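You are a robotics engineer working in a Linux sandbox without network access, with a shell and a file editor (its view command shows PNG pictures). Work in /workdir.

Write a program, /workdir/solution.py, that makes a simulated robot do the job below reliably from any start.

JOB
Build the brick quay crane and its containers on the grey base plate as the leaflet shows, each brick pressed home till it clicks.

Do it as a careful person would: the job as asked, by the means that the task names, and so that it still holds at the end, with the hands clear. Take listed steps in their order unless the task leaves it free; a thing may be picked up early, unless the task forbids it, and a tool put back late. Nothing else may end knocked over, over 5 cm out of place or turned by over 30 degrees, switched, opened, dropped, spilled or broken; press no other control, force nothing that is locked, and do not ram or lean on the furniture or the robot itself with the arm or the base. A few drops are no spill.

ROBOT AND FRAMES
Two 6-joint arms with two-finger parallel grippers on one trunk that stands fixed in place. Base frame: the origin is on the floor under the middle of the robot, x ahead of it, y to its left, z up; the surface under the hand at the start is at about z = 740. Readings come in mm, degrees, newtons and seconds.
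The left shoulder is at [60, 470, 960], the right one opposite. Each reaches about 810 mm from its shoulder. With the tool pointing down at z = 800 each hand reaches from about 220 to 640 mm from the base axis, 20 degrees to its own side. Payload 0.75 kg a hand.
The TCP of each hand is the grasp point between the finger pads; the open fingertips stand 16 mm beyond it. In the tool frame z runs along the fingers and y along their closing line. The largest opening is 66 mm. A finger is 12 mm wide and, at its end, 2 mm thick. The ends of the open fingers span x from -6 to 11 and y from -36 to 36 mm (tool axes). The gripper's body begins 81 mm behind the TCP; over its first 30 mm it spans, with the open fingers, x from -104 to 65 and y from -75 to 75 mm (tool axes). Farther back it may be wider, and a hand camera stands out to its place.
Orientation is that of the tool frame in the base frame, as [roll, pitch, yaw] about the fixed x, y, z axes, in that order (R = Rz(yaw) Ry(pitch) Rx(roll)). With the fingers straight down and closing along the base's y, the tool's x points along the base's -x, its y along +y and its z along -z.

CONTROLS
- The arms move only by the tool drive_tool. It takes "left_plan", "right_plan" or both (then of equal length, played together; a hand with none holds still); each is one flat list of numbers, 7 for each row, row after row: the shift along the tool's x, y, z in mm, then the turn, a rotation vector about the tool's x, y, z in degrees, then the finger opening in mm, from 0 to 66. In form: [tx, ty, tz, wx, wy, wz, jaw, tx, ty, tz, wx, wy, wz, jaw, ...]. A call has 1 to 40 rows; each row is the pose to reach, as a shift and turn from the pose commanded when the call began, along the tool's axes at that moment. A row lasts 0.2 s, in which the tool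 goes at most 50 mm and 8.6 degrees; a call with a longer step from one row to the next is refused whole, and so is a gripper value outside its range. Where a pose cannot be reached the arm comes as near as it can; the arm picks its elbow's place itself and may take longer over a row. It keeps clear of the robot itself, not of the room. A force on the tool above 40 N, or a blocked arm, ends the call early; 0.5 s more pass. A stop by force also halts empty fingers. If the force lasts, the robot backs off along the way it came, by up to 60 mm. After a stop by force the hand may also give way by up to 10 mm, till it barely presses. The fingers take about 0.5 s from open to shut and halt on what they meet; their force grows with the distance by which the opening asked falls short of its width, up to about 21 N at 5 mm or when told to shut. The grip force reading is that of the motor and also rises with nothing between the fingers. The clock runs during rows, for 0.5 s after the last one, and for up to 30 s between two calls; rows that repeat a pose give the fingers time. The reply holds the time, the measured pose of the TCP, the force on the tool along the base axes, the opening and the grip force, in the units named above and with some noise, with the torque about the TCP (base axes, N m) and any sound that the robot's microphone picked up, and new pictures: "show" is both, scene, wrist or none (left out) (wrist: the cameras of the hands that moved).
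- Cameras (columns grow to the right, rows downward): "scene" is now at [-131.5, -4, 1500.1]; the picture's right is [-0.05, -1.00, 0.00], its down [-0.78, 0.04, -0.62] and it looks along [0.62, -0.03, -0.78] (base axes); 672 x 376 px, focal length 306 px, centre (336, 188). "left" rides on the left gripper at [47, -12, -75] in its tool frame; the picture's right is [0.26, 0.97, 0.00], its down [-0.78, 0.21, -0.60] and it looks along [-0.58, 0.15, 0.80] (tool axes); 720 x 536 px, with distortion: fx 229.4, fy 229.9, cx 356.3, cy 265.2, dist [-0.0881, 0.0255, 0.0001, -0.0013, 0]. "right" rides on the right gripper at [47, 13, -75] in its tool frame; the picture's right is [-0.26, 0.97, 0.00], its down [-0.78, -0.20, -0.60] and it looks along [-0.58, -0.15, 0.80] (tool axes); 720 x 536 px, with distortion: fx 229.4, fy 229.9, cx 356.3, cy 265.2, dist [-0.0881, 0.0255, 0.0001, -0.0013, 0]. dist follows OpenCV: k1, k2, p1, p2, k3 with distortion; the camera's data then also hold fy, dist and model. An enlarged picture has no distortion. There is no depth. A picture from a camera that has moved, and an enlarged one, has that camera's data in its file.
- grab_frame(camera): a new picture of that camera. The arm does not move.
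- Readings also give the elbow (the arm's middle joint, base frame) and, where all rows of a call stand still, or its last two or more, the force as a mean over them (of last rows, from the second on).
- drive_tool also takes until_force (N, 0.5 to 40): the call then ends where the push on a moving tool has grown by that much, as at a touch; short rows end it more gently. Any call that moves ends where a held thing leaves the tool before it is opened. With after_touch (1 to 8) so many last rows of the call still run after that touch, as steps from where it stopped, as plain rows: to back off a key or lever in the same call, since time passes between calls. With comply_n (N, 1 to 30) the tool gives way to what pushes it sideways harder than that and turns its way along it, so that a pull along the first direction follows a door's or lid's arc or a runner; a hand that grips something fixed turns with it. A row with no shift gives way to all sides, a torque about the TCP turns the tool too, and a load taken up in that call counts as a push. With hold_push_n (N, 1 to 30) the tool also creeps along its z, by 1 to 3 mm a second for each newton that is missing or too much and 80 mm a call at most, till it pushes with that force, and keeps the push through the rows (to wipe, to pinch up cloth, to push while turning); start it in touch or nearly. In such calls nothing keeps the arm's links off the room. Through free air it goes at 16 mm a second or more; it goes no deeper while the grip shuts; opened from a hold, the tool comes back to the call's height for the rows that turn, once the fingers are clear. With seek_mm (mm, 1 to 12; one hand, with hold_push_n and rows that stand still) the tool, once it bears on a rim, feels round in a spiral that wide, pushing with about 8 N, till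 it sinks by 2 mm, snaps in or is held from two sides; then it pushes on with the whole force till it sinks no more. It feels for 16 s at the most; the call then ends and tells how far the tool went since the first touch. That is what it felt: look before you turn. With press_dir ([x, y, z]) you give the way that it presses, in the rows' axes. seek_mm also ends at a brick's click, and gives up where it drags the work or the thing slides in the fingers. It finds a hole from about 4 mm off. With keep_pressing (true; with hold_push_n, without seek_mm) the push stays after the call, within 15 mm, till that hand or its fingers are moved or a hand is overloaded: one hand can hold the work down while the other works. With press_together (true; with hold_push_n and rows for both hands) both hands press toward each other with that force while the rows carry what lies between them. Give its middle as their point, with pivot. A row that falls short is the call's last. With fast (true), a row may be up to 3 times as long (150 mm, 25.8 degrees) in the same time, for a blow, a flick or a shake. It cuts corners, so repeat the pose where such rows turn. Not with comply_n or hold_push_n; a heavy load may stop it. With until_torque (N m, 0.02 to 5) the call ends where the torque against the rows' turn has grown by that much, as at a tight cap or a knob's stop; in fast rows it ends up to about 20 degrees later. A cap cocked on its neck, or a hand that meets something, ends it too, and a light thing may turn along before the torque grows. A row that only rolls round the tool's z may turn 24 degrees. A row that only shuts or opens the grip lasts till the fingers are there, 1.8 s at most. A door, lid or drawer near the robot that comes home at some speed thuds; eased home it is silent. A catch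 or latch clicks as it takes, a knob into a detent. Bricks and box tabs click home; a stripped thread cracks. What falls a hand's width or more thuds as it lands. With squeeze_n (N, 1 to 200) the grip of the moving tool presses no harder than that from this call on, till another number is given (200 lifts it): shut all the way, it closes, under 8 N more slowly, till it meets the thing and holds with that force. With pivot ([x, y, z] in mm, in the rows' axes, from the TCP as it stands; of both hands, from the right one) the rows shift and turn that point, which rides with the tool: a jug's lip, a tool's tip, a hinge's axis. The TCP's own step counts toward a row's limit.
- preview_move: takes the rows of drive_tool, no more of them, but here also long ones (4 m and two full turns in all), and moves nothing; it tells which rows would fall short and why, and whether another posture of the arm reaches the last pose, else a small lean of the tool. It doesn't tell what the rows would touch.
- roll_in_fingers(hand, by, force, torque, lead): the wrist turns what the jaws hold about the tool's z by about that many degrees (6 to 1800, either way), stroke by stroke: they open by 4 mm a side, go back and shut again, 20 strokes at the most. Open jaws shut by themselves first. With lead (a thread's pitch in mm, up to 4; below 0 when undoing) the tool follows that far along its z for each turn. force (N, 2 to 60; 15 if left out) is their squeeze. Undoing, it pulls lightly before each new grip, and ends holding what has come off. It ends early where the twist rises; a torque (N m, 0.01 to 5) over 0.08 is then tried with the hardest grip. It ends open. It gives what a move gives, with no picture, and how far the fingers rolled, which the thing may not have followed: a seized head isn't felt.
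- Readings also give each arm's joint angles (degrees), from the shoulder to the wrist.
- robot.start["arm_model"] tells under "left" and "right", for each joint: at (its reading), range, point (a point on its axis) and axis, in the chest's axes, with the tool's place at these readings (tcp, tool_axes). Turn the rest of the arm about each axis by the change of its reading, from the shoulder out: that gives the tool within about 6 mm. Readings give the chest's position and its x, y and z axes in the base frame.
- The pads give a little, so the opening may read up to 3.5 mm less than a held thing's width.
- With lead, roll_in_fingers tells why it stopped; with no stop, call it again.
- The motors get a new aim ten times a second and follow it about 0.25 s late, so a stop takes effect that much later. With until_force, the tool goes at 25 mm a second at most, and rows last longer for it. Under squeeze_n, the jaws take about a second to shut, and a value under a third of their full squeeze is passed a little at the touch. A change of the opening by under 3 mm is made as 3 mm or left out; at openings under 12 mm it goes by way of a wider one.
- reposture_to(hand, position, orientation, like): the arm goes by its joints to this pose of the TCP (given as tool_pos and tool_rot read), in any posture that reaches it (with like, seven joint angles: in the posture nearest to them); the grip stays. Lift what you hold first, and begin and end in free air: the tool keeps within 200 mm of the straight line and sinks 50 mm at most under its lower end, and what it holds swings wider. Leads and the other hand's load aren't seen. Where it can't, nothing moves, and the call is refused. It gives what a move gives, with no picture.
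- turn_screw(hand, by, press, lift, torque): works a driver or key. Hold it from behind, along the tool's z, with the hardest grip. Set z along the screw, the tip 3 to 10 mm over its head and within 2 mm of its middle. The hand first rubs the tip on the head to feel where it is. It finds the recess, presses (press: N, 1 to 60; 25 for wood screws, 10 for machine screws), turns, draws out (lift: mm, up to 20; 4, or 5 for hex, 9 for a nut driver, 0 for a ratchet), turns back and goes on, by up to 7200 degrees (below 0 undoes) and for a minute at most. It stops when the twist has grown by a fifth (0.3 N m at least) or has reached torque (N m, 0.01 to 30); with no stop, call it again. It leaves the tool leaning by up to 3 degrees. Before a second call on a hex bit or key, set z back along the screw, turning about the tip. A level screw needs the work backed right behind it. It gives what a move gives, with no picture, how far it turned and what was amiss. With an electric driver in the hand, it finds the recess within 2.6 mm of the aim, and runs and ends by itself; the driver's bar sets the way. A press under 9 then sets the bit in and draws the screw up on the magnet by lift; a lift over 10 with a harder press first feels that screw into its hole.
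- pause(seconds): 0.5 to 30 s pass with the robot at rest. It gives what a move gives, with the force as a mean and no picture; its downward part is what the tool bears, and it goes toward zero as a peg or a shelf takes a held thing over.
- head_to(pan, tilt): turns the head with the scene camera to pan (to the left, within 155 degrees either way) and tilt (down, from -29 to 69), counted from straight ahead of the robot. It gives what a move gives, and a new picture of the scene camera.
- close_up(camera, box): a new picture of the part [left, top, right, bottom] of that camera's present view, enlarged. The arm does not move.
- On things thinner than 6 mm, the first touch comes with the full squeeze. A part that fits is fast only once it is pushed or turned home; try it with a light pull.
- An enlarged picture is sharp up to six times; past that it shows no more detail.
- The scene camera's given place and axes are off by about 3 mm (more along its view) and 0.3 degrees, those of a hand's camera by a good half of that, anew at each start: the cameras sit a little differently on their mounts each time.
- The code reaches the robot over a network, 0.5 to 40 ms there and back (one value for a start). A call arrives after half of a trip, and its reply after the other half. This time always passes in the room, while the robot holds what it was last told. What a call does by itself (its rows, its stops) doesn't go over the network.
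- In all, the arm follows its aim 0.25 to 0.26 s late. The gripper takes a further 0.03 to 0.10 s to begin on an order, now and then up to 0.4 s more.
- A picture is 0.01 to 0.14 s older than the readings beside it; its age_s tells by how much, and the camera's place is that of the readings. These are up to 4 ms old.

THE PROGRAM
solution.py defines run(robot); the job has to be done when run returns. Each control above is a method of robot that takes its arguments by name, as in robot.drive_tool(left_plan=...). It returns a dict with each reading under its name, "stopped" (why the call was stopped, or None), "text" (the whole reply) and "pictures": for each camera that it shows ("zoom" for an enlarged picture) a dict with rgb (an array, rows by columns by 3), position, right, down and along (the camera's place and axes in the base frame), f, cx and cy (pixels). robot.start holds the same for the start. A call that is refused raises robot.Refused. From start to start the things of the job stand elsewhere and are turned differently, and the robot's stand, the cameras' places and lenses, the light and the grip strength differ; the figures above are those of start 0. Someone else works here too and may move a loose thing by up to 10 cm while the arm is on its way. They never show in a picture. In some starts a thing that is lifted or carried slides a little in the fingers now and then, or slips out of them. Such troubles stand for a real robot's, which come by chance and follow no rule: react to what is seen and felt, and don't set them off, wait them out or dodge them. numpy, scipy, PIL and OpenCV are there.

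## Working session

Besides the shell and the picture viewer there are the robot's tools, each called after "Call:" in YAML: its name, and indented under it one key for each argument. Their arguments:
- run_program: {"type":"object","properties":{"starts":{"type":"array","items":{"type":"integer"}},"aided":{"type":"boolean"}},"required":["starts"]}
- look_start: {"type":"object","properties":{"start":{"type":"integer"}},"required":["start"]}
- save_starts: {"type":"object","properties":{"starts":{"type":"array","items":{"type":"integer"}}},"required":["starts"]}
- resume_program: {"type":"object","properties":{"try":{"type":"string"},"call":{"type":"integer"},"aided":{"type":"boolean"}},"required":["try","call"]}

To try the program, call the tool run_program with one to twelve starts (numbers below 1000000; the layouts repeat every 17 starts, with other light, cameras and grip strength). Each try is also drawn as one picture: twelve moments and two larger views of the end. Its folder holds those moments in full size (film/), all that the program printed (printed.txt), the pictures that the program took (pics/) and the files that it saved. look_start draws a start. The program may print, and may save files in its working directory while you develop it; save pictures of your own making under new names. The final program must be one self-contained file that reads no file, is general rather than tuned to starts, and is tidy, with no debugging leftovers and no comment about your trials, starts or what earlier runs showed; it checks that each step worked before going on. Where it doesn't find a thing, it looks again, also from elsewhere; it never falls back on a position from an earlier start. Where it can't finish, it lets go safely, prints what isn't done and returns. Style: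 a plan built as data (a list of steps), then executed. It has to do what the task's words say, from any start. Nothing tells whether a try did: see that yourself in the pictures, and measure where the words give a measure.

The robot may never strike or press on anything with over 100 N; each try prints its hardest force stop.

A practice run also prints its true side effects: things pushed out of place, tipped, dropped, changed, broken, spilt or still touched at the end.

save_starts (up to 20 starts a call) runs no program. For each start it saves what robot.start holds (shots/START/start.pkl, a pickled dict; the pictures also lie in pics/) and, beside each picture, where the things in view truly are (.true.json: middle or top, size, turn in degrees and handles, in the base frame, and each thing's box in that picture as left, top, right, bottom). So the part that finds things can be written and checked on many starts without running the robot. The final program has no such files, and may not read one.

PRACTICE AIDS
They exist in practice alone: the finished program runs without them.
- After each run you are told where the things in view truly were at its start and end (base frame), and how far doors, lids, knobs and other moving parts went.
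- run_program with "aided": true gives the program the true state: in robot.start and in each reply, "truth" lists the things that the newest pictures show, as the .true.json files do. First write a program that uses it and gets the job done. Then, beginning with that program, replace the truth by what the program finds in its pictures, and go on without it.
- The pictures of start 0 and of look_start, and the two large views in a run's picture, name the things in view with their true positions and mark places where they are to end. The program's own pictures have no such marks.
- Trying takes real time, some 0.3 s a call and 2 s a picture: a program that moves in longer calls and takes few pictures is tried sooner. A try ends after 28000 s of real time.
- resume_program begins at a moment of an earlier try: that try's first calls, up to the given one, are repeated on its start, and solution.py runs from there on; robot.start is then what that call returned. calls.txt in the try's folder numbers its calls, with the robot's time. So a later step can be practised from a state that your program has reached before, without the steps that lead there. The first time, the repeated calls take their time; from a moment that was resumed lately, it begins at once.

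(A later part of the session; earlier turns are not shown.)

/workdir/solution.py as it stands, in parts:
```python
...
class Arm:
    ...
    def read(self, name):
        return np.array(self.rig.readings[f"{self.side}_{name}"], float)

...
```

```bash
cd /workdir && sed -n 230,460p src/70_builder.py
```

```text
            landed = hand.pose @ hand.load.pose
            if landed[2, 3] < aim[2, 3] + 1.5 * beyond:
                break
        else:
            raise Trouble(f"something lies where the {name} was to be put down")
        hand.release(opening)
        self.loose.append(Part(name, standing(landed) if Part(name, place).stands else landed))
        hand.rise(HOVER)

    def tap(self, hand, step, seat, beyond):
        """Brings the held part down to the studs' tops and compares it with its seat."""
        tool = seat @ offset(z=ON_STUDS) @ inverse(hand.load.pose)
        hand.descend(self.plate @ tool, beyond)
        self.find_plate(hand, (2, 8))
        hand.make_up_for(self.plate @ tool, beyond > 0)
        return self.compare(hand, step, seat)

    def felt_seat(self, hand, step, seat):
        """The seat, shifted by what the camera errs in a narrow part's distance.  That is felt on the stud's rim."""
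        _, above = self.tap(hand, step, seat @ offset(y=3), 2.7)
        sight = apply(seat, 10 * UP) - (inverse(self.plate) @ hand.pose @ hand.mount)[:3, 3]
        return pose((above - ON_STUDS) * sight / sight[2]) @ seat

    def set_on_studs(self, hand, step, seat):
        """Sets the held part lightly on its studs, as often as it takes to meet them.

        A first descent in free air tells where the arm comes to rest.
        """
        self.tap(hand, step, seat @ offset(z=4), 0)
        aim, felt_with = seat, pose()
        for allowed in ALIGNED + 0.025 * np.arange(TAPS):
            if self.rig.clicked:
                return
            if is_narrow(step.kind) and norm((hand.load.pose - felt_with)[:3, 3]) > 0.5:
                aim, felt_with = self.felt_seat(hand, step, seat), hand.load.pose
            aside, above = self.tap(hand, step, aim, 1.5)
            if above < ON_STUDS + 2.5 and aside < allowed:
                return
        raise Trouble(f"the {step.kind} does not come to rest over its studs")

    def has_caught(self, hand, step, seat):
        """Whether a part that was pressed is seen to have sunk, or holds in a light pull."""
        _, score = self.find_plate(hand, (2, 8))
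        aside, above = self.compare(hand, step, seat)
        if aside < 1 and above < ON_STUDS - 0.55 and not is_narrow(step.kind):
            return True
        tool, plate = hand.pose, self.plate
        hand.rise(PULL)
        with suppress(Trouble):
            if self.find_plate(hand)[1] > 0.8 * score and self.plate[2, 3] < TABLE + 2:
                return False
        self.plate = plate
        hand.move(tool, pace=2.5)
        return True

    def fit_on(self, hand, step, seat):
        """Presses the held part on, till it clicks or has at least caught on its studs, and lets go of it."""
        self.travel(hand, raised(self.plate @ seat, 35) @ inverse(hand.load.pose))
        self.find_plate(hand)
        self.compare(hand, step, seat)
        self.rig.clicks = min(self.rig.clicks, 0)
        for nudge in NUDGES:
            self.set_on_studs(hand, step, seat @ pose(nudge))
            self.pressed = True
            hand.press_home(apply(hand.load.pose, studs_under(step).mean(0)), forces_for(step.kind))
            if self.rig.clicked or self.has_caught(hand, step, seat):
                break
            self.pressed = False
        else:
            raise Trouble(f"the {step.kind} does not go onto its studs")
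        hand.release(opening_for(step.kind) - 4)
        hand.rise(45)

    def point_at(self, spot, shift=np.zeros(3)):
        """Brings shut fingers over a spot.  Gives the hand and its pose on the spot, in the base plate's frame."""
        hand, tool = best_poke(self.hands, self.plate, spot, self.ground(), shift)
        self.calibrate(hand)
        hand.jaw = 0.0
        self.travel(hand, raised(tool, 35))
        return hand, inverse(self.plate) @ tool

    def push_home(self, step):
        """Pushes on a part, harder and harder, till it clicks; and on all the others, as one may have come loose."""
        for effort, steps in ((2, [step]), (3, [step]), (3, self.on_plate), (4, [step])):
            for spot in push_spots(steps):
                hand, tool = self.point_at(spot)
                distance = self.off_seat(hand, step)
                if steps == [step] and (distance > ON_STUDS + 2 or distance < 0.5 and effort == 4):
                    return distance < 0.5
                hand.descend(self.plate @ tool, 1.0)
                hand.press_home(TIP, (14, 21, 27, 33)[:effort])
                hand.rise(40)
                if self.rig.clicked:
                    return True
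        return self.off_seat(hand, step) < 1.5

    def settle(self, step):
        """A part that was pressed on is built once it is home; if it won't go home, it is a loose part again."""
        home = self.rig.clicked or self.push_home(step)
        self.pressed, self.rig.clicks = False, 0
        if not home:
            raise Trouble(f"the {step.kind} has not gone home")
        self.built += (step,)

    def draw_plate_in(self, step):
        """Slides the base plate nearer if the hands cannot reach the step's seat."""
        shift = plate_shift(self.hands, PLAN[PLAN.index(step):], self.plate, self.bare_ground, self.loose)
        if shift.any():
            hand, tool = self.point_at(PLATE * UP, shift)
            self.find_plate(hand)
            hand.descend(self.plate @ tool, 1.0)
            hand.drag(shift)
            hand.rise(HOVER)
            self.plate = pose(shift) @ self.plate
            self.search(self.survey())

    # ------------------------------------------------------------------ the steps

    def carry_aside(self, step, chosen):
        """A part that this step would wall in, if there is one, and the carry that takes it away."""
        def pick_cost(part, before):
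            return min(loose_picks(hand, part, self.ground(part, before))[0].cost for hand in self.hands)

        later = PLAN[PLAN.index(step) + 1:]
        for part in self.loose:
            due = [other for other in later if other.kind == part.name]
            if due and part is not chosen and norm((part.pose - self.plate @ pose(seat_of(step)))[:2, 3]) < 150:
                cost = pick_cost(part, later[0])
                if cost > 2.5 and cost > pick_cost(part, step) + 0.5:
                    grounds = self.ground(part), self.ground(part, due[-1])
                    carry = best_relay(self.hands, due[-1], part, self.plate, *grounds)
                    if carry.cost < RASH_COST:
                        return part, carry
        return None

    def choose_carry(self, step):
        """The part that is to be taken next, and its carry.  Strays come first, as they may be in the way."""
        options = [(part, best_righting(self.hands, part, self.plate, self.ground(part)))
                   for part in self.loose if not part.stands]
        options = options or [(part, next_carry(self.hands, step, part, self.plate, self.ground(part)))
                              for part in self.loose if part.name == step.kind]
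        if not options:
            raise Trouble(f"no {step.kind} is to be seen")
        part, carry = min(options, key=lambda option: option[1].cost + norm((option[0].pose - self.plate)[:2, 3]) / 300)
        if carry.cost > RASH_COST:
            raise Trouble(f"the {part.name} cannot be reached safely")
        return part.stands and self.carry_aside(step, part) or (part, carry)

    def make_carry(self, part, carry, step):
        if not carry.hand.calibrated:
            self.calibrate(carry.hand)
        elif self.pick(part, carry):
            if carry.seat is None:
                self.put_down(carry.hand, carry.opening, carry.places)
                if not part.stands:
                    self.search(self.loose[-1:])
            else:
                self.fit_on(carry.hand, step, carry.seat)

    def build(self, step):
        self.draw_plate_in(step)
        for _ in range(CARRIES):
            if not self.pressed:
                self.make_carry(*self.choose_carry(step), step)
            if self.pressed:
                self.settle(step)
            if step in self.built:
                return
        raise Trouble(f"no good way is found for the {step.kind}")

    def empty_hands(self):
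        for hand in self.hands:
            if hand.load:
                self.put_down(hand, 0, righting_places(hand.load.name, self.ground(), self.hands, self.plate))

    def back_off(self):
        """Lets go of a part that may be stuck on its studs, and lifts the hands."""
        self.pressed |= self.rig.clicked
        for hand in self.at_work:
            if hand.load and (self.pressed or hand.gap < 8):
                hand.release(opening_for(hand.load.name) - 4)
            hand.rise(40)

    def recover(self):
        """Gets the hands clear and empty, and looks at everything anew."""
        self.back_off()
        moved = self.survey()
        self.empty_hands()
        self.search(moved)

    def carry_out(self, step):
        for hand in self.hands:
            hand.shunned = []
        for attempt in range(ATTEMPTS):
            try:
                if attempt or self.plate is None:
                    self.recover()
                self.build(step)
                return True
            except TROUBLES as trouble:
                print(f"panel {step.panel}, {step.kind}: {trouble}")
                for hand in self.at_work:
                    hand.shunned.append(hand.pose)
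                    hand.calibrated &= attempt % 2 == 0
        return False

    def finish(self):
        """Leaves the hands empty and clear, however far the work has got."""
        for action in (self.back_off, self.empty_hands, self.survey, self.empty_hands, self.park):
            with suppress(*TROUBLES):
                action()


def run(robot):
    builder = Builder(robot)
    for step in PLAN:
        if not builder.carry_out(step):
            break
    builder.finish()
    left = PLAN[len(builder.built):]
    if left:
        print("not done:", ", ".join(f"{step.kind} (panel {step.panel})" for step in left))
```

```bash
cd /workdir && cat src/*.py > solution.py && python dev/lint.py; python -c "import ast;ast.parse(open('solution.py').read());print('ok')"; grep -nE "open\(|pickle|np\.load|imread|imwrite|truth|trace" solution.py; wc solution.py; md5sum solution.py; df -h /workdir | tail -1; cat dev/memlog.sh; cat dev/ends.py
```

```text
blank runs [] lines 2057
ok
  2057  12658 106327 solution.py
5b8b772db73f9251e87d3eabddf28914  solution.py
/dev/vda        252G  2.4G   79G   3% /
#!/bin/bash
for i in $(seq 1 1500); do echo "$(date +%T) $(free -m | awk '/Mem/{print $3,$7}') $(pgrep -c python)"; sleep 3; done > /tmp/mem.log
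# montage of the finished cranes, from the last head survey of each run (works without log.pkl): centred on the green brick
exec(open('/workdir/dev/rp.py').read())
def pic(f): return Picture(dict(json.load(open(f[:-4]+'.json')),rgb=cv2.imread(f)[:,:,::-1]))
out=[]
for a in sys.argv[1:]:
  for d in sorted(glob.glob('/workdir/runs/'+a)):
    files=sorted(glob.glob(d+'/pics/*.png'),key=lambda f:int(os.path.basename(f).split('_')[0]))
    k=max(i for i,f in enumerate(files) if f.endswith('scene.png'))
    p=stitch(pic(files[k]),[pic(f) for f in files[k+1:k+7]]); s=Survey(p)
    near=lambda c:cv2.GaussianBlur(np.float32(s.coloured([c])&s.top),(0,0),40)
    w=near('green')*near('yellow')*near('red')*near('blue'); y,x=np.unravel_index(w.argmax(),w.shape)
    im=cv2.resize(cv2.getRectSubPix(p.rgb,(400,300),(float(x+50),float(y-10))),(440,330),interpolation=cv2.INTER_CUBIC); cv2.putText(im,d.split('/')[-1],(5,22),0,0.7,(255,0,0),2); out.append(im)
n=min(4,len(out))
while len(out)%n: out.append(out[0]*0)
cv2.imwrite('/tmp/a.png',np.vstack([np.hstack(out[i:i+n]) for i in range(0,len(out),n)])[...,::-1])
```

Call:
run_program:
  starts: [135,136,137,138,139,140,141,142,143,144]
  aided: false

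```text
start 135: the program ran to its end; ended at 927 s after 563 calls; force stops 0; side effects: none; picture: runs/030_start135/film.png
truly, at the start (base frame, mm): grey base plate middle [396.0, -131.0, 745.0], turned -91.0 degrees; red two-by-four brick middle [566.0, -224.0, 752.0], turned -62.0 degrees; blue two-by-four brick middle [456.0, -480.0, 752.0], turned -123.0 degrees; black round brick middle [289.0, -60.0, 752.0], turned -31.0 degrees; black two-by-two brick middle [462.0, -264.0, 752.0], turned -57.0 degrees; black two-by-two brick middle [578.0, -338.0, 752.0], turned 26.0 degrees; green two-by-four brick middle [353.0, 152.0, 752.0], turned -56.0 degrees; white two-by-three brick middle [314.0, 263.0, 752.0], turned 122.0 degrees; yellow two-by-two brick middle [573.0, -147.0, 752.0], turned -179.0 degrees; yellow two-by-two brick middle [297.0, -134.0, 752.0], turned -62.0 degrees; yellow two-by-two brick middle [371.0, -429.0, 752.0], turned 14.0 degrees; yellow two-by-two brick middle [375.0, -334.0, 752.0], turned -124.0 degrees; yellow two-by-ten building plate middle [471.0, 94.0, 745.0], turned -76.0 degrees; blue two-by-two brick middle [303.0, -315.0, 752.0], turned 57.0 degrees; red two-by-two brick middle [543.0, -93.0, 752.0], turned -65.0 degrees; clear blue two-by-two brick middle [400.0, -263.0, 752.0], turned 99.0 degrees
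truly, at the end (base frame, mm): grey base plate middle [386.0, -139.0, 745.0], turned -91.0 degrees; red two-by-four brick middle [354.0, -90.0, 758.0], turned 89.0 degrees; blue two-by-four brick middle [353.0, -186.0, 758.0], turned 89.0 degrees; black round brick middle [409.0, -227.0, 758.0], turned 98.0 degrees; black two-by-two brick middle [418.0, -75.0, 758.0], turned 89.0 degrees; black two-by-two brick middle [417.0, -171.0, 758.0], turned 179.0 degrees; green two-by-four brick middle [354.0, -106.0, 777.0], turned 89.0 degrees; white two-by-three brick middle [353.0, -178.0, 777.0], turned -91.0 degrees; yellow two-by-two brick middle [417.0, -171.0, 797.0], turned -91.0 degrees; yellow two-by-two brick middle [418.0, -75.0, 777.0], turned 179.0 degrees; yellow two-by-two brick middle [418.0, -75.0, 797.0], turned 179.0 degrees; yellow two-by-two brick middle [417.0, -171.0, 777.0], turned 89.0 degrees; yellow two-by-ten building plate middle [418.0, -139.0, 809.0], turned -91.0 degrees; blue two-by-two brick middle [418.0, -75.0, 822.0], turned -91.0 degrees; red two-by-two brick middle [418.0, -123.0, 822.0], turned 179.0 degrees; clear blue two-by-two brick middle [417.0, -171.0, 822.0], turned -91.0 degrees

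start 136: the program ran to its end; ended at 1256 s after 733 calls; force stops 0; side effects: none; picture: runs/030_start136/film.png
truly, at the start (base frame, mm): grey base plate middle [414.0, -85.0, 745.0], turned 83.0 degrees; red two-by-four brick middle [579.0, -135.0, 752.0], turned -77.0 degrees; blue two-by-four brick middle [482.0, -277.0, 752.0], turned 54.0 degrees; black round brick middle [531.0, -177.0, 752.0], turned 23.0 degrees; black two-by-two brick middle [655.0, 137.0, 752.0], turned -104.0 degrees; black two-by-two brick middle [471.0, -374.0, 752.0], turned 148.0 degrees; green two-by-four brick middle [392.0, 388.0, 752.0], turned 113.0 degrees; white two-by-three brick middle [362.0, 62.0, 752.0], turned 87.0 degrees; yellow two-by-two brick middle [498.0, 221.0, 752.0], turned -7.0 degrees; yellow two-by-two brick middle [316.0, -56.0, 752.0], turned -11.0 degrees; yellow two-by-two brick middle [570.0, -225.0, 752.0], turned -77.0 degrees; yellow two-by-two brick middle [366.0, -236.0, 752.0], turned 3.0 degrees; yellow two-by-ten building plate middle [374.0, 222.0, 745.0], turned -21.0 degrees; blue two-by-two brick middle [302.0, -243.0, 752.0], turned 19.0 degrees; red two-by-two brick middle [405.0, 141.0, 752.0], turned -156.0 degrees; clear blue two-by-two brick middle [561.0, -309.0, 752.0], turned -47.0 degrees
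truly, at the end (base frame, mm): grey base plate middle [410.0, -90.0, 745.0], turned 82.0 degrees; red two-by-four brick middle [385.0, -38.0, 758.0], turned 82.0 degrees; blue two-by-four brick middle [372.0, -133.0, 758.0], turned -98.0 degrees; black round brick middle [423.0, -181.0, 758.0], turned -47.0 degrees; black two-by-two brick middle [438.0, -126.0, 758.0], turned 172.0 degrees; black two-by-two brick middle [451.0, -31.0, 758.0], turned -8.0 degrees; green two-by-four brick middle [383.0, -54.0, 777.0], turned -98.0 degrees; white two-by-three brick middle [373.0, -126.0, 777.0], turned 82.0 degrees; yellow two-by-two brick middle [438.0, -126.0, 797.0], turned 172.0 degrees; yellow two-by-two brick middle [451.0, -31.0, 777.0], turned -98.0 degrees; yellow two-by-two brick middle [451.0, -31.0, 797.0], turned 82.0 degrees; yellow two-by-two brick middle [438.0, -126.0, 777.0], turned -98.0 degrees; yellow two-by-ten building plate middle [442.0, -94.0, 809.0], turned 82.0 degrees; blue two-by-two brick middle [450.0, -31.0, 822.0], turned -98.0 degrees; red two-by-two brick middle [444.0, -79.0, 822.0], turned -98.0 degrees; clear blue two-by-two brick middle [438.0, -126.0, 822.0], turned 173.0 degrees
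panel 10, orange lamp: the orange lamp is not where it was

start 137: the program ran to its end; ended at 1137 s after 646 calls; force stops 0; side effects: none; picture: runs/030_start137/film.png
truly, at the start (base frame, mm): grey base plate middle [401.0, -73.0, 745.0], turned 90.0 degrees; red two-by-four brick middle [297.0, -269.0, 752.0], turned 80.0 degrees; blue two-by-four brick middle [441.0, -257.0, 752.0], turned -90.0 degrees; black round brick middle [547.0, 134.0, 752.0], turned -115.0 degrees; black two-by-two brick middle [431.0, 241.0, 752.0], turned -169.0 degrees; black two-by-two brick middle [485.0, 21.0, 752.0], turned -167.0 degrees; green two-by-four brick middle [335.0, 189.0, 752.0], turned 85.0 degrees; white two-by-three brick middle [308.0, 59.0, 752.0], turned -93.0 degrees; yellow two-by-two brick middle [641.0, 120.0, 752.0], turned 15.0 degrees; yellow two-by-two brick middle [530.0, -345.0, 752.0], turned -17.0 degrees; yellow two-by-two brick middle [378.0, -324.0, 752.0], turned 31.0 degrees; yellow two-by-two brick middle [314.0, -80.0, 752.0], turned 6.0 degrees; yellow two-by-ten building plate middle [534.0, -81.0, 745.0], turned 134.0 degrees; blue two-by-two brick middle [506.0, -220.0, 752.0], turned -14.0 degrees; red two-by-two brick middle [498.0, 160.0, 752.0], turned -108.0 degrees; clear blue two-by-two brick middle [376.0, -205.0, 752.0], turned -69.0 degrees
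truly, at the end (base frame, mm): grey base plate middle [397.0, -72.0, 745.0], turned 93.0 degrees; red two-by-four brick middle [363.0, -25.0, 758.0], turned -87.0 degrees; blue two-by-four brick middle [368.0, -121.0, 758.0], turned 93.0 degrees; black round brick middle [425.0, -159.0, 758.0], turned -67.0 degrees; black two-by-two brick middle [431.0, -102.0, 758.0], turned 93.0 degrees; black two-by-two brick middle [427.0, -6.0, 758.0], turned -177.0 degrees; green two-by-four brick middle [364.0, -41.0, 777.0], turned -87.0 degrees; white two-by-three brick middle [367.0, -113.0, 777.0], turned -87.0 degrees; yellow two-by-two brick middle [431.0, -102.0, 797.0], turned -177.0 degrees; yellow two-by-two brick middle [426.0, -6.0, 796.0], turned -177.0 degrees; yellow two-by-two brick middle [431.0, -102.0, 777.0], turned 3.0 degrees; yellow two-by-two brick middle [426.0, -6.0, 777.0], turned -87.0 degrees; yellow two-by-ten building plate middle [429.0, -70.0, 809.0], turned 93.0 degrees; blue two-by-two brick middle [426.0, -6.0, 822.0], turned -177.0 degrees; red two-by-two brick middle [429.0, -54.0, 822.0], turned 93.0 degrees; clear blue two-by-two brick middle [431.0, -102.0, 822.0], turned 93.0 degrees

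start 138: the program ran to its end; ended at 1063 s after 619 calls; force stops 0; side effects: none; picture: runs/030_start138/film.png
truly, at the start (base frame, mm): grey base plate middle [418.0, -75.0, 745.0], turned 86.0 degrees; red two-by-four brick middle [531.0, -79.0, 752.0], turned 104.0 degrees; blue two-by-four brick middle [529.0, -309.0, 752.0], turned -93.0 degrees; black round brick middle [343.0, 62.0, 752.0], turned 38.0 degrees; black two-by-two brick middle [306.0, -8.0, 752.0], turned -138.0 degrees; black two-by-two brick middle [328.0, -186.0, 752.0], turned -174.0 degrees; green two-by-four brick middle [362.0, 368.0, 752.0], turned 14.0 degrees; white two-by-three brick middle [576.0, 95.0, 752.0], turned -155.0 degrees; yellow two-by-two brick middle [384.0, -211.0, 752.0], turned 151.0 degrees; yellow two-by-two brick middle [551.0, -190.0, 752.0], turned 169.0 degrees; yellow two-by-two brick middle [442.0, -285.0, 752.0], turned -33.0 degrees; yellow two-by-two brick middle [393.0, -378.0, 752.0], turned 51.0 degrees; yellow two-by-ten building plate middle [495.0, 184.0, 745.0], turned -94.0 degrees; blue two-by-two brick middle [585.0, -280.0, 752.0], turned 138.0 degrees; red two-by-two brick middle [403.0, 274.0, 752.0], turned -30.0 degrees; clear blue two-by-two brick middle [473.0, -407.0, 752.0], turned 106.0 degrees
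truly, at the end (base frame, mm): grey base plate middle [419.0, -86.0, 745.0], turned 85.0 degrees; red two-by-four brick middle [391.0, -35.0, 758.0], turned 85.0 degrees; blue two-by-four brick middle [383.0, -131.0, 758.0], turned 85.0 degrees; black round brick middle [435.0, -175.0, 758.0], turned 97.0 degrees; black two-by-two brick middle [456.0, -25.0, 758.0], turned 85.0 degrees; black two-by-two brick middle [448.0, -120.0, 758.0], turned 85.0 degrees; green two-by-four brick middle [390.0, -51.0, 777.0], turned 85.0 degrees; white two-by-three brick middle [383.0, -123.0, 778.0], turned -95.0 degrees; yellow two-by-two brick middle [456.0, -25.0, 777.0], turned -5.0 degrees; yellow two-by-two brick middle [448.0, -120.0, 777.0], turned 85.0 degrees; yellow two-by-two brick middle [456.0, -25.0, 796.0], turned 175.0 degrees; yellow two-by-two brick middle [448.0, -120.0, 797.0], turned -5.0 degrees; yellow two-by-ten building plate middle [450.0, -88.0, 809.0], turned -95.0 degrees; blue two-by-two brick middle [456.0, -25.0, 822.0], turned -95.0 degrees; red two-by-two brick middle [452.0, -72.0, 822.0], turned 175.0 degrees; clear blue two-by-two brick middle [448.0, -120.0, 822.0], turned -5.0 degrees
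panel 2, red 2x4: the red 2x4 is not where it was

start 139: the program ran to its end; ended at 1136 s after 673 calls; force stops 0; side effects: none; picture: runs/030_start139/film.png
truly, at the start (base frame, mm): grey base plate middle [405.0, -143.0, 745.0], turned 90.0 degrees; red two-by-four brick middle [520.0, -290.0, 752.0], turned 83.0 degrees; blue two-by-four brick middle [308.0, -212.0, 752.0], turned -76.0 degrees; black round brick middle [554.0, -181.0, 752.0], turned 3.0 degrees; black two-by-two brick middle [567.0, -123.0, 752.0], turned 176.0 degrees; black two-by-two brick middle [489.0, -122.0, 752.0], turned 2.0 degrees; green two-by-four brick middle [327.0, 234.0, 752.0], turned 45.0 degrees; white two-by-three brick middle [286.0, 53.0, 752.0], turned 90.0 degrees; yellow two-by-two brick middle [572.0, 133.0, 752.0], turned 29.0 degrees; yellow two-by-two brick middle [360.0, -317.0, 752.0], turned 36.0 degrees; yellow two-by-two brick middle [300.0, -82.0, 752.0], turned 47.0 degrees; yellow two-by-two brick middle [390.0, -455.0, 752.0], turned 38.0 degrees; yellow two-by-ten building plate middle [401.0, 54.0, 745.0], turned 160.0 degrees; blue two-by-two brick middle [437.0, -353.0, 752.0], turned -89.0 degrees; red two-by-two brick middle [526.0, 75.0, 752.0], turned -154.0 degrees; clear blue two-by-two brick middle [511.0, -205.0, 752.0], turned -86.0 degrees
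truly, at the end (base frame, mm): grey base plate middle [400.0, -149.0, 745.0], turned 90.0 degrees; red two-by-four brick middle [368.0, -102.0, 758.0], turned -90.0 degrees; blue two-by-four brick middle [368.0, -198.0, 758.0], turned 90.0 degrees; black round brick middle [424.0, -237.0, 758.0], turned 124.0 degrees; black two-by-two brick middle [432.0, -181.0, 758.0], turned -90.0 degrees; black two-by-two brick middle [432.0, -85.0, 758.0], turned -90.0 degrees; green two-by-four brick middle [368.0, -118.0, 777.0], turned -90.0 degrees; white two-by-three brick middle [368.0, -190.0, 777.0], turned -90.0 degrees; yellow two-by-two brick middle [432.0, -181.0, 797.0], turned 0.0 degrees; yellow two-by-two brick middle [432.0, -181.0, 777.0], turned -90.0 degrees; yellow two-by-two brick middle [432.0, -85.0, 777.0], turned -180.0 degrees; yellow two-by-two brick middle [432.0, -85.0, 797.0], turned -90.0 degrees; yellow two-by-ten building plate middle [432.0, -149.0, 809.0], turned -90.0 degrees; blue two-by-two brick middle [431.0, -85.0, 822.0], turned 90.0 degrees; red two-by-two brick middle [432.0, -133.0, 822.0], turned 0.0 degrees; clear blue two-by-two brick middle [432.0, -181.0, 822.0], turned 0.0 degrees
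panel 8, clear 2x2: the clear 2x2 is not where it was

start 140: the program ran to its end; ended at 1204 s after 699 calls; force stops 0; side effects: none; picture: runs/030_start140/film.png
truly, at the start (base frame, mm): grey base plate middle [511.0, -122.0, 745.0], turned -58.0 degrees; red two-by-four brick middle [577.0, -286.0, 752.0], turned 88.0 degrees; blue two-by-four brick middle [343.0, -72.0, 752.0], turned -68.0 degrees; black round brick middle [627.0, 137.0, 752.0], turned -139.0 degrees; black two-by-two brick middle [345.0, -199.0, 752.0], turned -66.0 degrees; black two-by-two brick middle [312.0, -256.0, 752.0], turned 10.0 degrees; green two-by-four brick middle [330.0, 170.0, 752.0], turned -68.0 degrees; white two-by-three brick middle [341.0, 86.0, 752.0], turned 1.0 degrees; yellow two-by-two brick middle [576.0, 23.0, 752.0], turned -9.0 degrees; yellow two-by-two brick middle [455.0, -282.0, 752.0], turned 95.0 degrees; yellow two-by-two brick middle [276.0, -70.0, 752.0], turned -144.0 degrees; yellow two-by-two brick middle [564.0, -436.0, 752.0], turned -26.0 degrees; yellow two-by-ten building plate middle [441.0, 158.0, 745.0], turned -114.0 degrees; blue two-by-two brick middle [307.0, -353.0, 752.0], turned -145.0 degrees; red two-by-two brick middle [528.0, 99.0, 752.0], turned 175.0 degrees; clear blue two-by-two brick middle [456.0, -382.0, 752.0], turned 112.0 degrees
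truly, at the end (base frame, mm): grey base plate middle [490.0, -142.0, 745.0], turned -55.0 degrees; red two-by-four brick middle [436.0, -121.0, 758.0], turned -55.0 degrees; blue two-by-four brick middle [491.0, -200.0, 758.0], turned 125.0 degrees; black round brick middle [560.0, -201.0, 758.0], turned 102.0 degrees; black two-by-two brick middle [480.0, -71.0, 758.0], turned -55.0 degrees; black two-by-two brick middle [534.0, -150.0, 758.0], turned 35.0 degrees; green two-by-four brick middle [445.0, -134.0, 777.0], turned 125.0 degrees; white two-by-three brick middle [486.0, -193.0, 777.0], turned 125.0 degrees; yellow two-by-two brick middle [534.0, -150.0, 797.0], turned 35.0 degrees; yellow two-by-two brick middle [480.0, -71.0, 777.0], turned 125.0 degrees; yellow two-by-two brick middle [534.0, -150.0, 777.0], turned 35.0 degrees; yellow two-by-two brick middle [480.0, -71.0, 796.0], turned -55.0 degrees; yellow two-by-ten building plate middle [516.0, -124.0, 809.0], turned 125.0 degrees; blue two-by-two brick middle [479.0, -72.0, 822.0], turned 35.0 degrees; red two-by-two brick middle [507.0, -111.0, 822.0], turned -55.0 degrees; clear blue two-by-two brick middle [534.0, -151.0, 822.0], turned 35.0 degrees

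start 141: the program ran to its end; ended at 997 s after 599 calls; force stops 0; side effects: none; picture: runs/030_start141/film.png
truly, at the start (base frame, mm): grey base plate middle [401.0, -73.0, 745.0], turned 90.0 degrees; red two-by-four brick middle [324.0, -278.0, 752.0], turned -8.0 degrees; blue two-by-four brick middle [481.0, -237.0, 752.0], turned -120.0 degrees; black round brick middle [440.0, 50.0, 752.0], turned -157.0 degrees; black two-by-two brick middle [651.0, 132.0, 752.0], turned 34.0 degrees; black two-by-two brick middle [514.0, 76.0, 752.0], turned -50.0 degrees; green two-by-four brick middle [311.0, 74.0, 752.0], turned 82.0 degrees; white two-by-three brick middle [310.0, 342.0, 752.0], turned -83.0 degrees; yellow two-by-two brick middle [539.0, -87.0, 752.0], turned -56.0 degrees; yellow two-by-two brick middle [543.0, -315.0, 752.0], turned 43.0 degrees; yellow two-by-two brick middle [306.0, -1.0, 752.0], turned 145.0 degrees; yellow two-by-two brick middle [528.0, -159.0, 752.0], turned -107.0 degrees; yellow two-by-ten building plate middle [411.0, 192.0, 745.0], turned 73.0 degrees; blue two-by-two brick middle [291.0, -92.0, 752.0], turned -115.0 degrees; red two-by-two brick middle [561.0, 153.0, 752.0], turned -11.0 degrees; clear blue two-by-two brick middle [379.0, -212.0, 752.0], turned 133.0 degrees
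truly, at the end (base frame, mm): grey base plate middle [397.0, -81.0, 745.0], turned 91.0 degrees; red two-by-four brick middle [365.0, -33.0, 758.0], turned 91.0 degrees; blue two-by-four brick middle [366.0, -129.0, 758.0], turned 91.0 degrees; black round brick middle [423.0, -168.0, 758.0], turned -130.0 degrees; black two-by-two brick middle [430.0, -112.0, 758.0], turned -89.0 degrees; black two-by-two brick middle [428.0, -16.0, 758.0], turned -89.0 degrees; green two-by-four brick middle [365.0, -49.0, 777.0], turned -89.0 degrees; white two-by-three brick middle [366.0, -121.0, 777.0], turned 91.0 degrees; yellow two-by-two brick middle [429.0, -112.0, 796.0], turned -89.0 degrees; yellow two-by-two brick middle [428.0, -16.0, 796.0], turned -89.0 degrees; yellow two-by-two brick middle [428.0, -16.0, 777.0], turned -89.0 degrees; yellow two-by-two brick middle [430.0, -112.0, 777.0], turned -179.0 degrees; yellow two-by-ten building plate middle [429.0, -80.0, 809.0], turned -89.0 degrees; blue two-by-two brick middle [428.0, -16.0, 822.0], turned -179.0 degrees; red two-by-two brick middle [429.0, -64.0, 822.0], turned 91.0 degrees; clear blue two-by-two brick middle [429.0, -112.0, 822.0], turned 1.0 degrees

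start 142: the program ran to its end; ended at 1026 s after 625 calls; force stops 0; side effects: none; picture: runs/030_start142/film.png
truly, at the start (base frame, mm): grey base plate middle [345.0, -134.0, 745.0], turned 102.0 degrees; red two-by-four brick middle [523.0, -236.0, 752.0], turned -42.0 degrees; blue two-by-four brick middle [482.0, -320.0, 752.0], turned 120.0 degrees; black round brick middle [514.0, -42.0, 752.0], turned -27.0 degrees; black two-by-two brick middle [375.0, 79.0, 752.0], turned 80.0 degrees; black two-by-two brick middle [552.0, -466.0, 752.0], turned 156.0 degrees; green two-by-four brick middle [323.0, 282.0, 752.0], turned 58.0 degrees; white two-by-three brick middle [414.0, 22.0, 752.0], turned -176.0 degrees; yellow two-by-two brick middle [578.0, 187.0, 752.0], turned -64.0 degrees; yellow two-by-two brick middle [310.0, -281.0, 752.0], turned -23.0 degrees; yellow two-by-two brick middle [302.0, -370.0, 752.0], turned 102.0 degrees; yellow two-by-two brick middle [382.0, -324.0, 752.0], turned -121.0 degrees; yellow two-by-ten building plate middle [452.0, 152.0, 745.0], turned -105.0 degrees; blue two-by-two brick middle [324.0, -446.0, 752.0], turned -1.0 degrees; red two-by-two brick middle [522.0, 147.0, 752.0], turned -77.0 degrees; clear blue two-by-two brick middle [503.0, -126.0, 752.0], turned -163.0 degrees
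truly, at the end (base frame, mm): grey base plate middle [340.0, -136.0, 745.0], turned 101.0 degrees; red two-by-four brick middle [299.0, -95.0, 758.0], turned -79.0 degrees; blue two-by-four brick middle [318.0, -189.0, 758.0], turned -79.0 degrees; black round brick middle [380.0, -218.0, 758.0], turned 57.0 degrees; black two-by-two brick middle [377.0, -161.0, 758.0], turned 101.0 degrees; black two-by-two brick middle [359.0, -67.0, 758.0], turned -79.0 degrees; green two-by-four brick middle [302.0, -111.0, 777.0], turned -79.0 degrees; white two-by-three brick middle [316.0, -182.0, 777.0], turned -79.0 degrees; yellow two-by-two brick middle [377.0, -161.0, 797.0], turned 101.0 degrees; yellow two-by-two brick middle [359.0, -67.0, 777.0], turned -169.0 degrees; yellow two-by-two brick middle [359.0, -67.0, 797.0], turned 11.0 degrees; yellow two-by-two brick middle [377.0, -161.0, 777.0], turned -169.0 degrees; yellow two-by-ten building plate middle [371.0, -130.0, 809.0], turned -79.0 degrees; blue two-by-two brick middle [359.0, -67.0, 822.0], turned -169.0 degrees; red two-by-two brick middle [368.0, -114.0, 822.0], turned 11.0 degrees; clear blue two-by-two brick middle [377.0, -162.0, 822.0], turned 101.0 degrees
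panel 10, black drum: the black drum is not where it was

start 143: the program ran to its end; ended at 1147 s after 645 calls; force stops 0; side effects: none; picture: runs/030_start143/film.png
truly, at the start (base frame, mm): grey base plate middle [386.0, -108.0, 745.0], turned -173.0 degrees; red two-by-four brick middle [508.0, -216.0, 752.0], turned 5.0 degrees; blue two-by-four brick middle [354.0, -242.0, 752.0], turned 71.0 degrees; black round brick middle [284.0, 188.0, 752.0], turned 170.0 degrees; black two-by-two brick middle [537.0, -101.0, 752.0], turned 35.0 degrees; black two-by-two brick middle [582.0, -272.0, 752.0], turned -120.0 degrees; green two-by-four brick middle [311.0, 368.0, 752.0], turned 8.0 degrees; white two-by-three brick middle [337.0, 1.0, 752.0], turned 30.0 degrees; yellow two-by-two brick middle [678.0, 166.0, 752.0], turned -156.0 degrees; yellow two-by-two brick middle [440.0, -214.0, 752.0], turned -92.0 degrees; yellow two-by-two brick middle [413.0, 86.0, 752.0], turned 74.0 degrees; yellow two-by-two brick middle [507.0, -378.0, 752.0], turned -102.0 degrees; yellow two-by-ten building plate middle [396.0, 250.0, 745.0], turned -12.0 degrees; blue two-by-two brick middle [406.0, -336.0, 752.0], turned -122.0 degrees; red two-by-two brick middle [555.0, 201.0, 752.0], turned -146.0 degrees; clear blue two-by-two brick middle [500.0, -286.0, 752.0], turned 115.0 degrees
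truly, at the end (base frame, mm): grey base plate middle [383.0, -108.0, 745.0], turned -172.0 degrees; red two-by-four brick middle [426.0, -69.0, 758.0], turned -172.0 degrees; blue two-by-four brick middle [331.0, -83.0, 758.0], turned -172.0 degrees; black round brick middle [299.0, -144.0, 758.0], turned -173.0 degrees; black two-by-two brick middle [356.0, -144.0, 758.0], turned -172.0 degrees; black two-by-two brick middle [451.0, -130.0, 758.0], turned 98.0 degrees; green two-by-four brick middle [410.0, -72.0, 777.0], turned -172.0 degrees; white two-by-three brick middle [339.0, -82.0, 777.0], turned -172.0 degrees; yellow two-by-two brick middle [356.0, -144.0, 797.0], turned -172.0 degrees; yellow two-by-two brick middle [451.0, -130.0, 777.0], turned 8.0 degrees; yellow two-by-two brick middle [451.0, -130.0, 797.0], turned -172.0 degrees; yellow two-by-two brick middle [356.0, -144.0, 777.0], turned -172.0 degrees; yellow two-by-ten building plate middle [388.0, -139.0, 809.0], turned -172.0 degrees; blue two-by-two brick middle [451.0, -130.0, 822.0], turned 8.0 degrees; red two-by-two brick middle [403.0, -137.0, 822.0], turned 8.0 degrees; clear blue two-by-two brick middle [356.0, -144.0, 822.0], turned -82.0 degrees

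start 144: the program ran to its end; ended at 1105 s after 670 calls; force stops 0; side effects: none; picture: runs/030_start144/film.png
truly, at the start (base frame, mm): grey base plate middle [447.0, -117.0, 745.0], turned 91.0 degrees; red two-by-four brick middle [502.0, -313.0, 752.0], turned -117.0 degrees; blue two-by-four brick middle [556.0, -165.0, 752.0], turned 11.0 degrees; black round brick middle [379.0, 8.0, 752.0], turned 18.0 degrees; black two-by-two brick middle [402.0, 285.0, 752.0], turned -153.0 degrees; black two-by-two brick middle [350.0, -443.0, 752.0], turned 165.0 degrees; green two-by-four brick middle [470.0, 168.0, 752.0], turned -80.0 degrees; white two-by-three brick middle [639.0, 121.0, 752.0], turned 170.0 degrees; yellow two-by-two brick middle [623.0, 188.0, 752.0], turned -118.0 degrees; yellow two-by-two brick middle [440.0, -461.0, 752.0], turned -36.0 degrees; yellow two-by-two brick middle [357.0, -138.0, 752.0], turned -117.0 degrees; yellow two-by-two brick middle [353.0, -373.0, 752.0], turned 90.0 degrees; yellow two-by-ten building plate middle [578.0, 35.0, 745.0], turned -10.0 degrees; blue two-by-two brick middle [425.0, -289.0, 752.0], turned 140.0 degrees; red two-by-two brick middle [424.0, 52.0, 752.0], turned -11.0 degrees; clear blue two-by-two brick middle [615.0, -313.0, 752.0], turned 76.0 degrees
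truly, at the end (base frame, mm): grey base plate middle [446.0, -115.0, 745.0], turned 94.0 degrees; red two-by-four brick middle [411.0, -69.0, 758.0], turned 94.0 degrees; blue two-by-four brick middle [417.0, -165.0, 758.0], turned 94.0 degrees; black round brick middle [476.0, -202.0, 758.0], turned 116.0 degrees; black two-by-two brick middle [480.0, -145.0, 758.0], turned -176.0 degrees; black two-by-two brick middle [474.0, -50.0, 758.0], turned 4.0 degrees; green two-by-four brick middle [412.0, -85.0, 777.0], turned 94.0 degrees; white two-by-three brick middle [417.0, -157.0, 777.0], turned 94.0 degrees; yellow two-by-two brick middle [480.0, -145.0, 797.0], turned -176.0 degrees; yellow two-by-two brick middle [474.0, -50.0, 797.0], turned 94.0 degrees; yellow two-by-two brick middle [474.0, -50.0, 777.0], turned 4.0 degrees; yellow two-by-two brick middle [480.0, -145.0, 777.0], turned 94.0 degrees; yellow two-by-ten building plate middle [478.0, -113.0, 809.0], turned 94.0 degrees; blue two-by-two brick middle [474.0, -50.0, 822.0], turned 4.0 degrees; red two-by-two brick middle [477.0, -97.0, 822.0], turned 4.0 degrees; clear blue two-by-two brick middle [480.0, -145.0, 822.0], turned -176.0 degrees
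```

```bash
cd /workdir; md5sum solution.py; ls runs | tail -12; ls runs/030_start138 | head; for d in runs/030_*; do echo "$d: $(cat $d/printed.txt | tr '\n' '|')"; done; python dev/ends.py '030*' && echo done
```

```text
5b8b772db73f9251e87d3eabddf28914  solution.py
029_start133
029_start134
030_start135
030_start136
030_start137
030_start138
030_start139
030_start140
030_start141
030_start142
030_start143
030_start144
calls.txt
film
film.png
pics
printed.txt
solution.py
runs/030_start135: 
runs/030_start136: panel 10, orange lamp: the orange lamp is not where it was|
runs/030_start137: 
runs/030_start138: panel 2, red 2x4: the red 2x4 is not where it was|
runs/030_start139: panel 8, clear 2x2: the clear 2x2 is not where it was|
runs/030_start140: 
runs/030_start141: 
runs/030_start142: panel 10, black drum: the black drum is not where it was|
runs/030_start143: 
runs/030_start144: 
done
```

View /tmp/a.png

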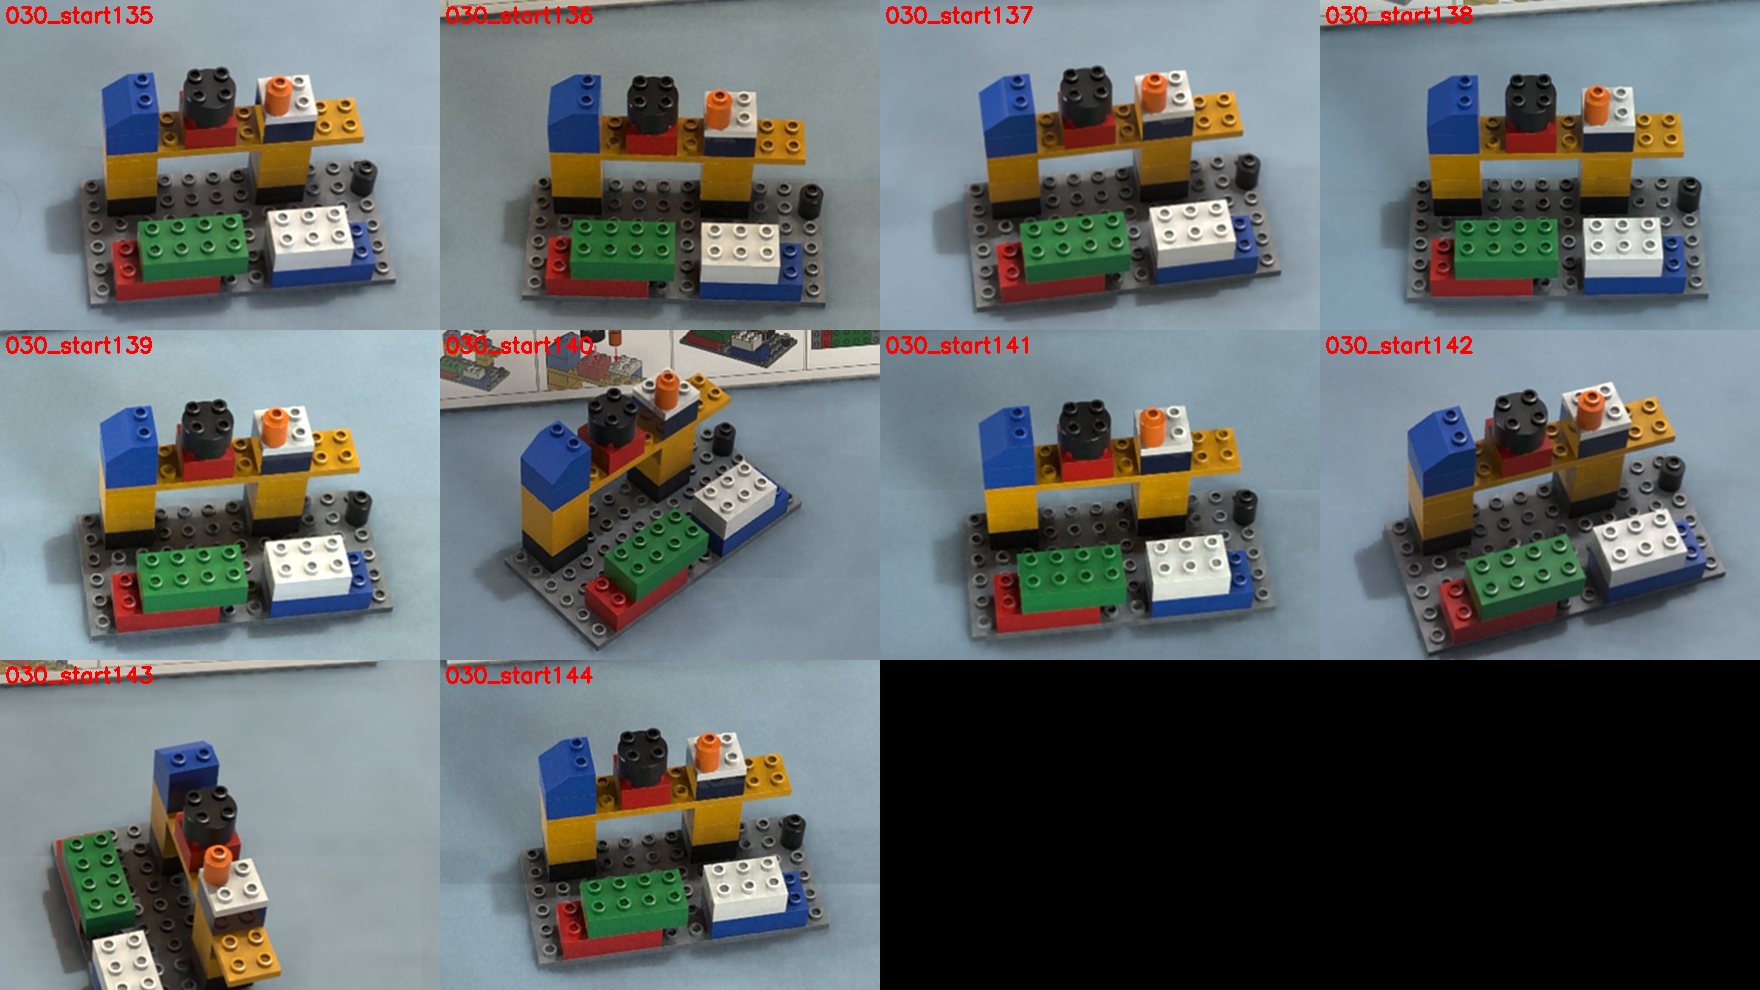

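```bash
cd /workdir && head -5 runs/030_start138/calls.txt; echo ...; for d in runs/030_*; do echo "$d clicks: $(grep -ci click $d/calls.txt) pops: $(grep -ci pop $d/calls.txt) thud: $(grep -ci thud $d/calls.txt)"; done; ls runs/030_start138/pics | wc -l; ls runs/030_start138/pics | head -20; cat dev/rp.py; cat dev/sl.py
```

```text
1 0.8 s reposture_to
2 2.3 s drive_tool
3 3.0 s reposture_to
4 4.9 s drive_tool
5 8.3 s drive_tool
...
runs/030_start135 clicks: 0 pops: 0 thud: 0
runs/030_start136 clicks: 0 pops: 0 thud: 0
runs/030_start137 clicks: 0 pops: 0 thud: 0
runs/030_start138 clicks: 0 pops: 0 thud: 0
runs/030_start139 clicks: 0 pops: 0 thud: 0
runs/030_start140 clicks: 0 pops: 0 thud: 0
runs/030_start141 clicks: 0 pops: 0 thud: 0
runs/030_start142 clicks: 0 pops: 0 thud: 0
runs/030_start143 clicks: 0 pops: 0 thud: 0
runs/030_start144 clicks: 0 pops: 0 thud: 0
510
000_left.json
000_left.png
000_right.json
000_right.png
000_scene.json
000_scene.png
008_scene.json
008_scene.png
009_zoom.json
009_zoom.png
010_zoom.json
010_zoom.png
011_zoom.json
011_zoom.png
012_zoom.json
012_zoom.png
013_zoom.json
013_zoom.png
014_zoom.json
014_zoom.png
exec(open('/workdir/dev/load.py').read())
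class FakeRobot:
    def __init__(s,n):
        s.start=pickle.load(open('/workdir/shots/%d/start.pkl'%(n if os.path.exists('/workdir/shots/%d'%n) else n%17),'rb'))
def startof(d): return int(d.split('start')[1])
def hand_at(d,e,st):
    """a Hand in the state that a note recorded"""
    rig=Rig(FakeRobot(startof(d))); h=Hand(rig,st['side']); rig.readings={**rig.readings,**e,st['side']+'_finger_gap':st['gap']}
    h.errors,h.doubt,h.mount,h.trail=st['errors'].copy(),st['doubt'].copy(),st['mount'],st['trail']; h.load=Part(*st['load']) if st['load'] else None
    if 'given' in st: h.given_mount,h.shoulder,h.lengths=st['given']
    h.given_mount,h.mount=(offset(*offset_of(m)) for m in (h.given_mount,h.mount))
    return h
def survey_pic(L,i):
    """the stitched picture of the last head_to at or before call i"""
    k=max(j for j in range(i) if L[j]['control']=='head_to'); return stitch(picof(L[k]),[picof(e) for e in L[k+1:k+7]])
def heads(L): return [e['i'] for e in L if e['control']=='head_to']
def crop_at(p,xyz,w=500):
    c=p.project(apply(inverse(p.pose),xyz)); return cv2.getRectSubPix(p.rgb,(w,w*3//4),tuple(map(float,c.round())))
def builder_at(d,L,i):
    """a Builder in the state of the last step note at or before call i, with the ground of the last survey"""
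    e=[x for x in L[:i] if 'state' in x['notes']][-1]; n=e['notes']['state']; b=Builder(FakeRobot(startof(d)))
    r=[x for x in L[:e['i']] if 'right_tool_pos' in x][-1]
    b.hands=[hand_at(d,r,s) for s in n['hands']]; b.plate,b.built,b.loose=n['plate'],tuple(PLAN[:n['built']]),[Part(*p) for p in n['loose']]
    s=[x for x in L[:i] if 'survey' in x['notes']][-1]; N=s['notes']['survey']; hs=[k for k in heads(L) if s['i']-25<k<=s['i']]
    v=b.head_view=Survey(survey_pic(L,hs[0])); v.set_aside(shape_of('base plate',tuple(PLAN[:N['built']])),N['plate'])
    for a,p in N['loose']: v.set_aside(shape_of(a),p)
    b.bare_ground=v.ground(); return b
# load measurements that jump or score low; low locate scores
import sys,glob,re,numpy as np
for a in sys.argv[1:]:
  for d in sorted(glob.glob('/workdir/runs/'+a)):
    first=False; out=[]
    for l in open(d+'/trace.txt'):
        if ' pick ' in l and '!!' not in l: pk=re.sub(r' *\[.*\]','',' '.join(l.split()[2:])).replace('lean ','l').replace('roll ','r').replace('twist ','t').split(' open')[0]; ctx='pick'
        elif ' grip ' in l: first=True
        elif 'fit_on' in l or 'put_down' in l or 'press' in l or 'descend' in l: ctx=l.split()[1]
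        m=re.match(r' *(\d+) +(load|locate) (\S+) (\d+) \[(.*)\]',l)
        if m:
            v=np.array(m[5].split(),float); sc=float(m[3])
            if m[2]=='load':
                if sc<.46 or np.abs(v[:3]).max()>(2 if first else 1) or np.abs(v[3:5]).max()>(4 if first else 2): out.append('  %s load %s %s %s %s %s'%(m[1],'first' if first else ctx,pk,m[3],m[4],v.tolist()))
                first=False
            elif 0<sc<.5 and int(m[1])>25 and 'calib' not in last: out.append('  %s locate %s %s %s %s %s'%(m[1],ctx,pk,m[3],m[4],v.tolist()))
        if 'locate' not in l: last=l
    print(d.split('/')[-1]); print('\n'.join(out))
```

```bash
cd /workdir && cut -c1-150 runs/030_start138/calls.txt | sed -n 200,330p
```

```text
200 353.1 s drive_tool
201 353.1 s close_up
202 356.2 s drive_tool
203 357.4 s drive_tool
204 359.5 s drive_tool
205 364.2 s drive_tool
206 364.9 s drive_tool
207 369.3 s drive_tool
208 369.3 s close_up
209 372.5 s drive_tool
210 372.5 s close_up
211 373.7 s drive_tool
212 375.8 s drive_tool
213 375.8 s close_up
214 380.5 s drive_tool
215 382.4 s drive_tool
216 382.4 s close_up
217 382.9 s close_up
218 385.7 s drive_tool
219 385.7 s close_up
220 385.9 s close_up
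221 389.1 s drive_tool
222 389.1 s close_up
223 389.4 s close_up
224 391.2 s drive_tool
225 392.9 s drive_tool
226 393.8 s drive_tool
227 395.9 s drive_tool
228 400.6 s drive_tool
229 405.2 s drive_tool
230 409.7 s drive_tool
231 411.0 s drive_tool
232 411.0 s close_up
233 414.2 s drive_tool
234 414.2 s close_up
235 415.9 s drive_tool
236 418.3 s drive_tool
237 418.3 s close_up
238 422.9 s drive_tool
239 427.4 s drive_tool
240 429.4 s drive_tool
241 429.4 s close_up
242 432.5 s drive_tool
243 434.1 s drive_tool
244 436.2 s drive_tool
245 440.9 s drive_tool
246 441.8 s drive_tool
247 446.4 s drive_tool
248 448.3 s drive_tool
249 448.3 s close_up
250 451.5 s drive_tool
251 451.5 s close_up
252 452.7 s drive_tool
253 454.6 s drive_tool
254 454.6 s close_up
255 459.3 s drive_tool
256 463.6 s drive_tool
257 463.6 s close_up
258 464.1 s close_up
259 466.9 s drive_tool
260 466.9 s close_up
261 467.1 s close_up
262 470.5 s drive_tool
263 470.5 s close_up
264 470.7 s close_up
265 472.5 s drive_tool
266 474.2 s drive_tool
267 475.3 s drive_tool
268 477.4 s drive_tool
269 479.6 s drive_tool
270 479.6 s close_up
271 482.8 s drive_tool
272 482.8 s close_up
273 484.0 s drive_tool
274 486.1 s drive_tool
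275 486.1 s close_up
276 489.9 s drive_tool
277 489.9 s close_up
278 490.8 s close_up
279 493.5 s drive_tool
280 493.5 s close_up
281 493.9 s close_up
282 497.3 s drive_tool
283 497.3 s close_up
284 497.7 s close_up
285 499.4 s drive_tool
286 501.1 s drive_tool
287 502.2 s drive_tool
288 504.4 s drive_tool
289 508.9 s drive_tool
290 508.9 s close_up
291 512.1 s drive_tool
292 512.1 s close_up
293 513.7 s drive_tool
294 515.9 s drive_tool
295 515.9 s close_up
296 520.5 s drive_tool
297 524.4 s drive_tool
298 524.4 s close_up
299 524.9 s close_up
300 527.6 s drive_tool
301 527.7 s close_up
302 527.9 s close_up
303 531.3 s drive_tool
304 531.3 s close_up
305 531.5 s close_up
306 534.9 s drive_tool
307 534.9 s close_up
308 535.1 s close_up
309 536.9 s drive_tool
310 538.6 s drive_tool
311 539.7 s drive_tool
312 541.8 s drive_tool
313 545.4 s drive_tool
314 545.4 s close_up
315 548.6 s drive_tool
316 548.6 s close_up
317 551.8 s drive_tool
318 551.8 s close_up
319 553.4 s drive_tool
320 555.3 s drive_tool
321 555.3 s close_up
322 558.5 s drive_tool
323 558.6 s close_up
324 559.4 s close_up
325 562.5 s drive_tool
326 562.5 s close_up
327 562.9 s close_up
328 566.2 s drive_tool
329 566.2 s close_up
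330 566.7 s close_up
```

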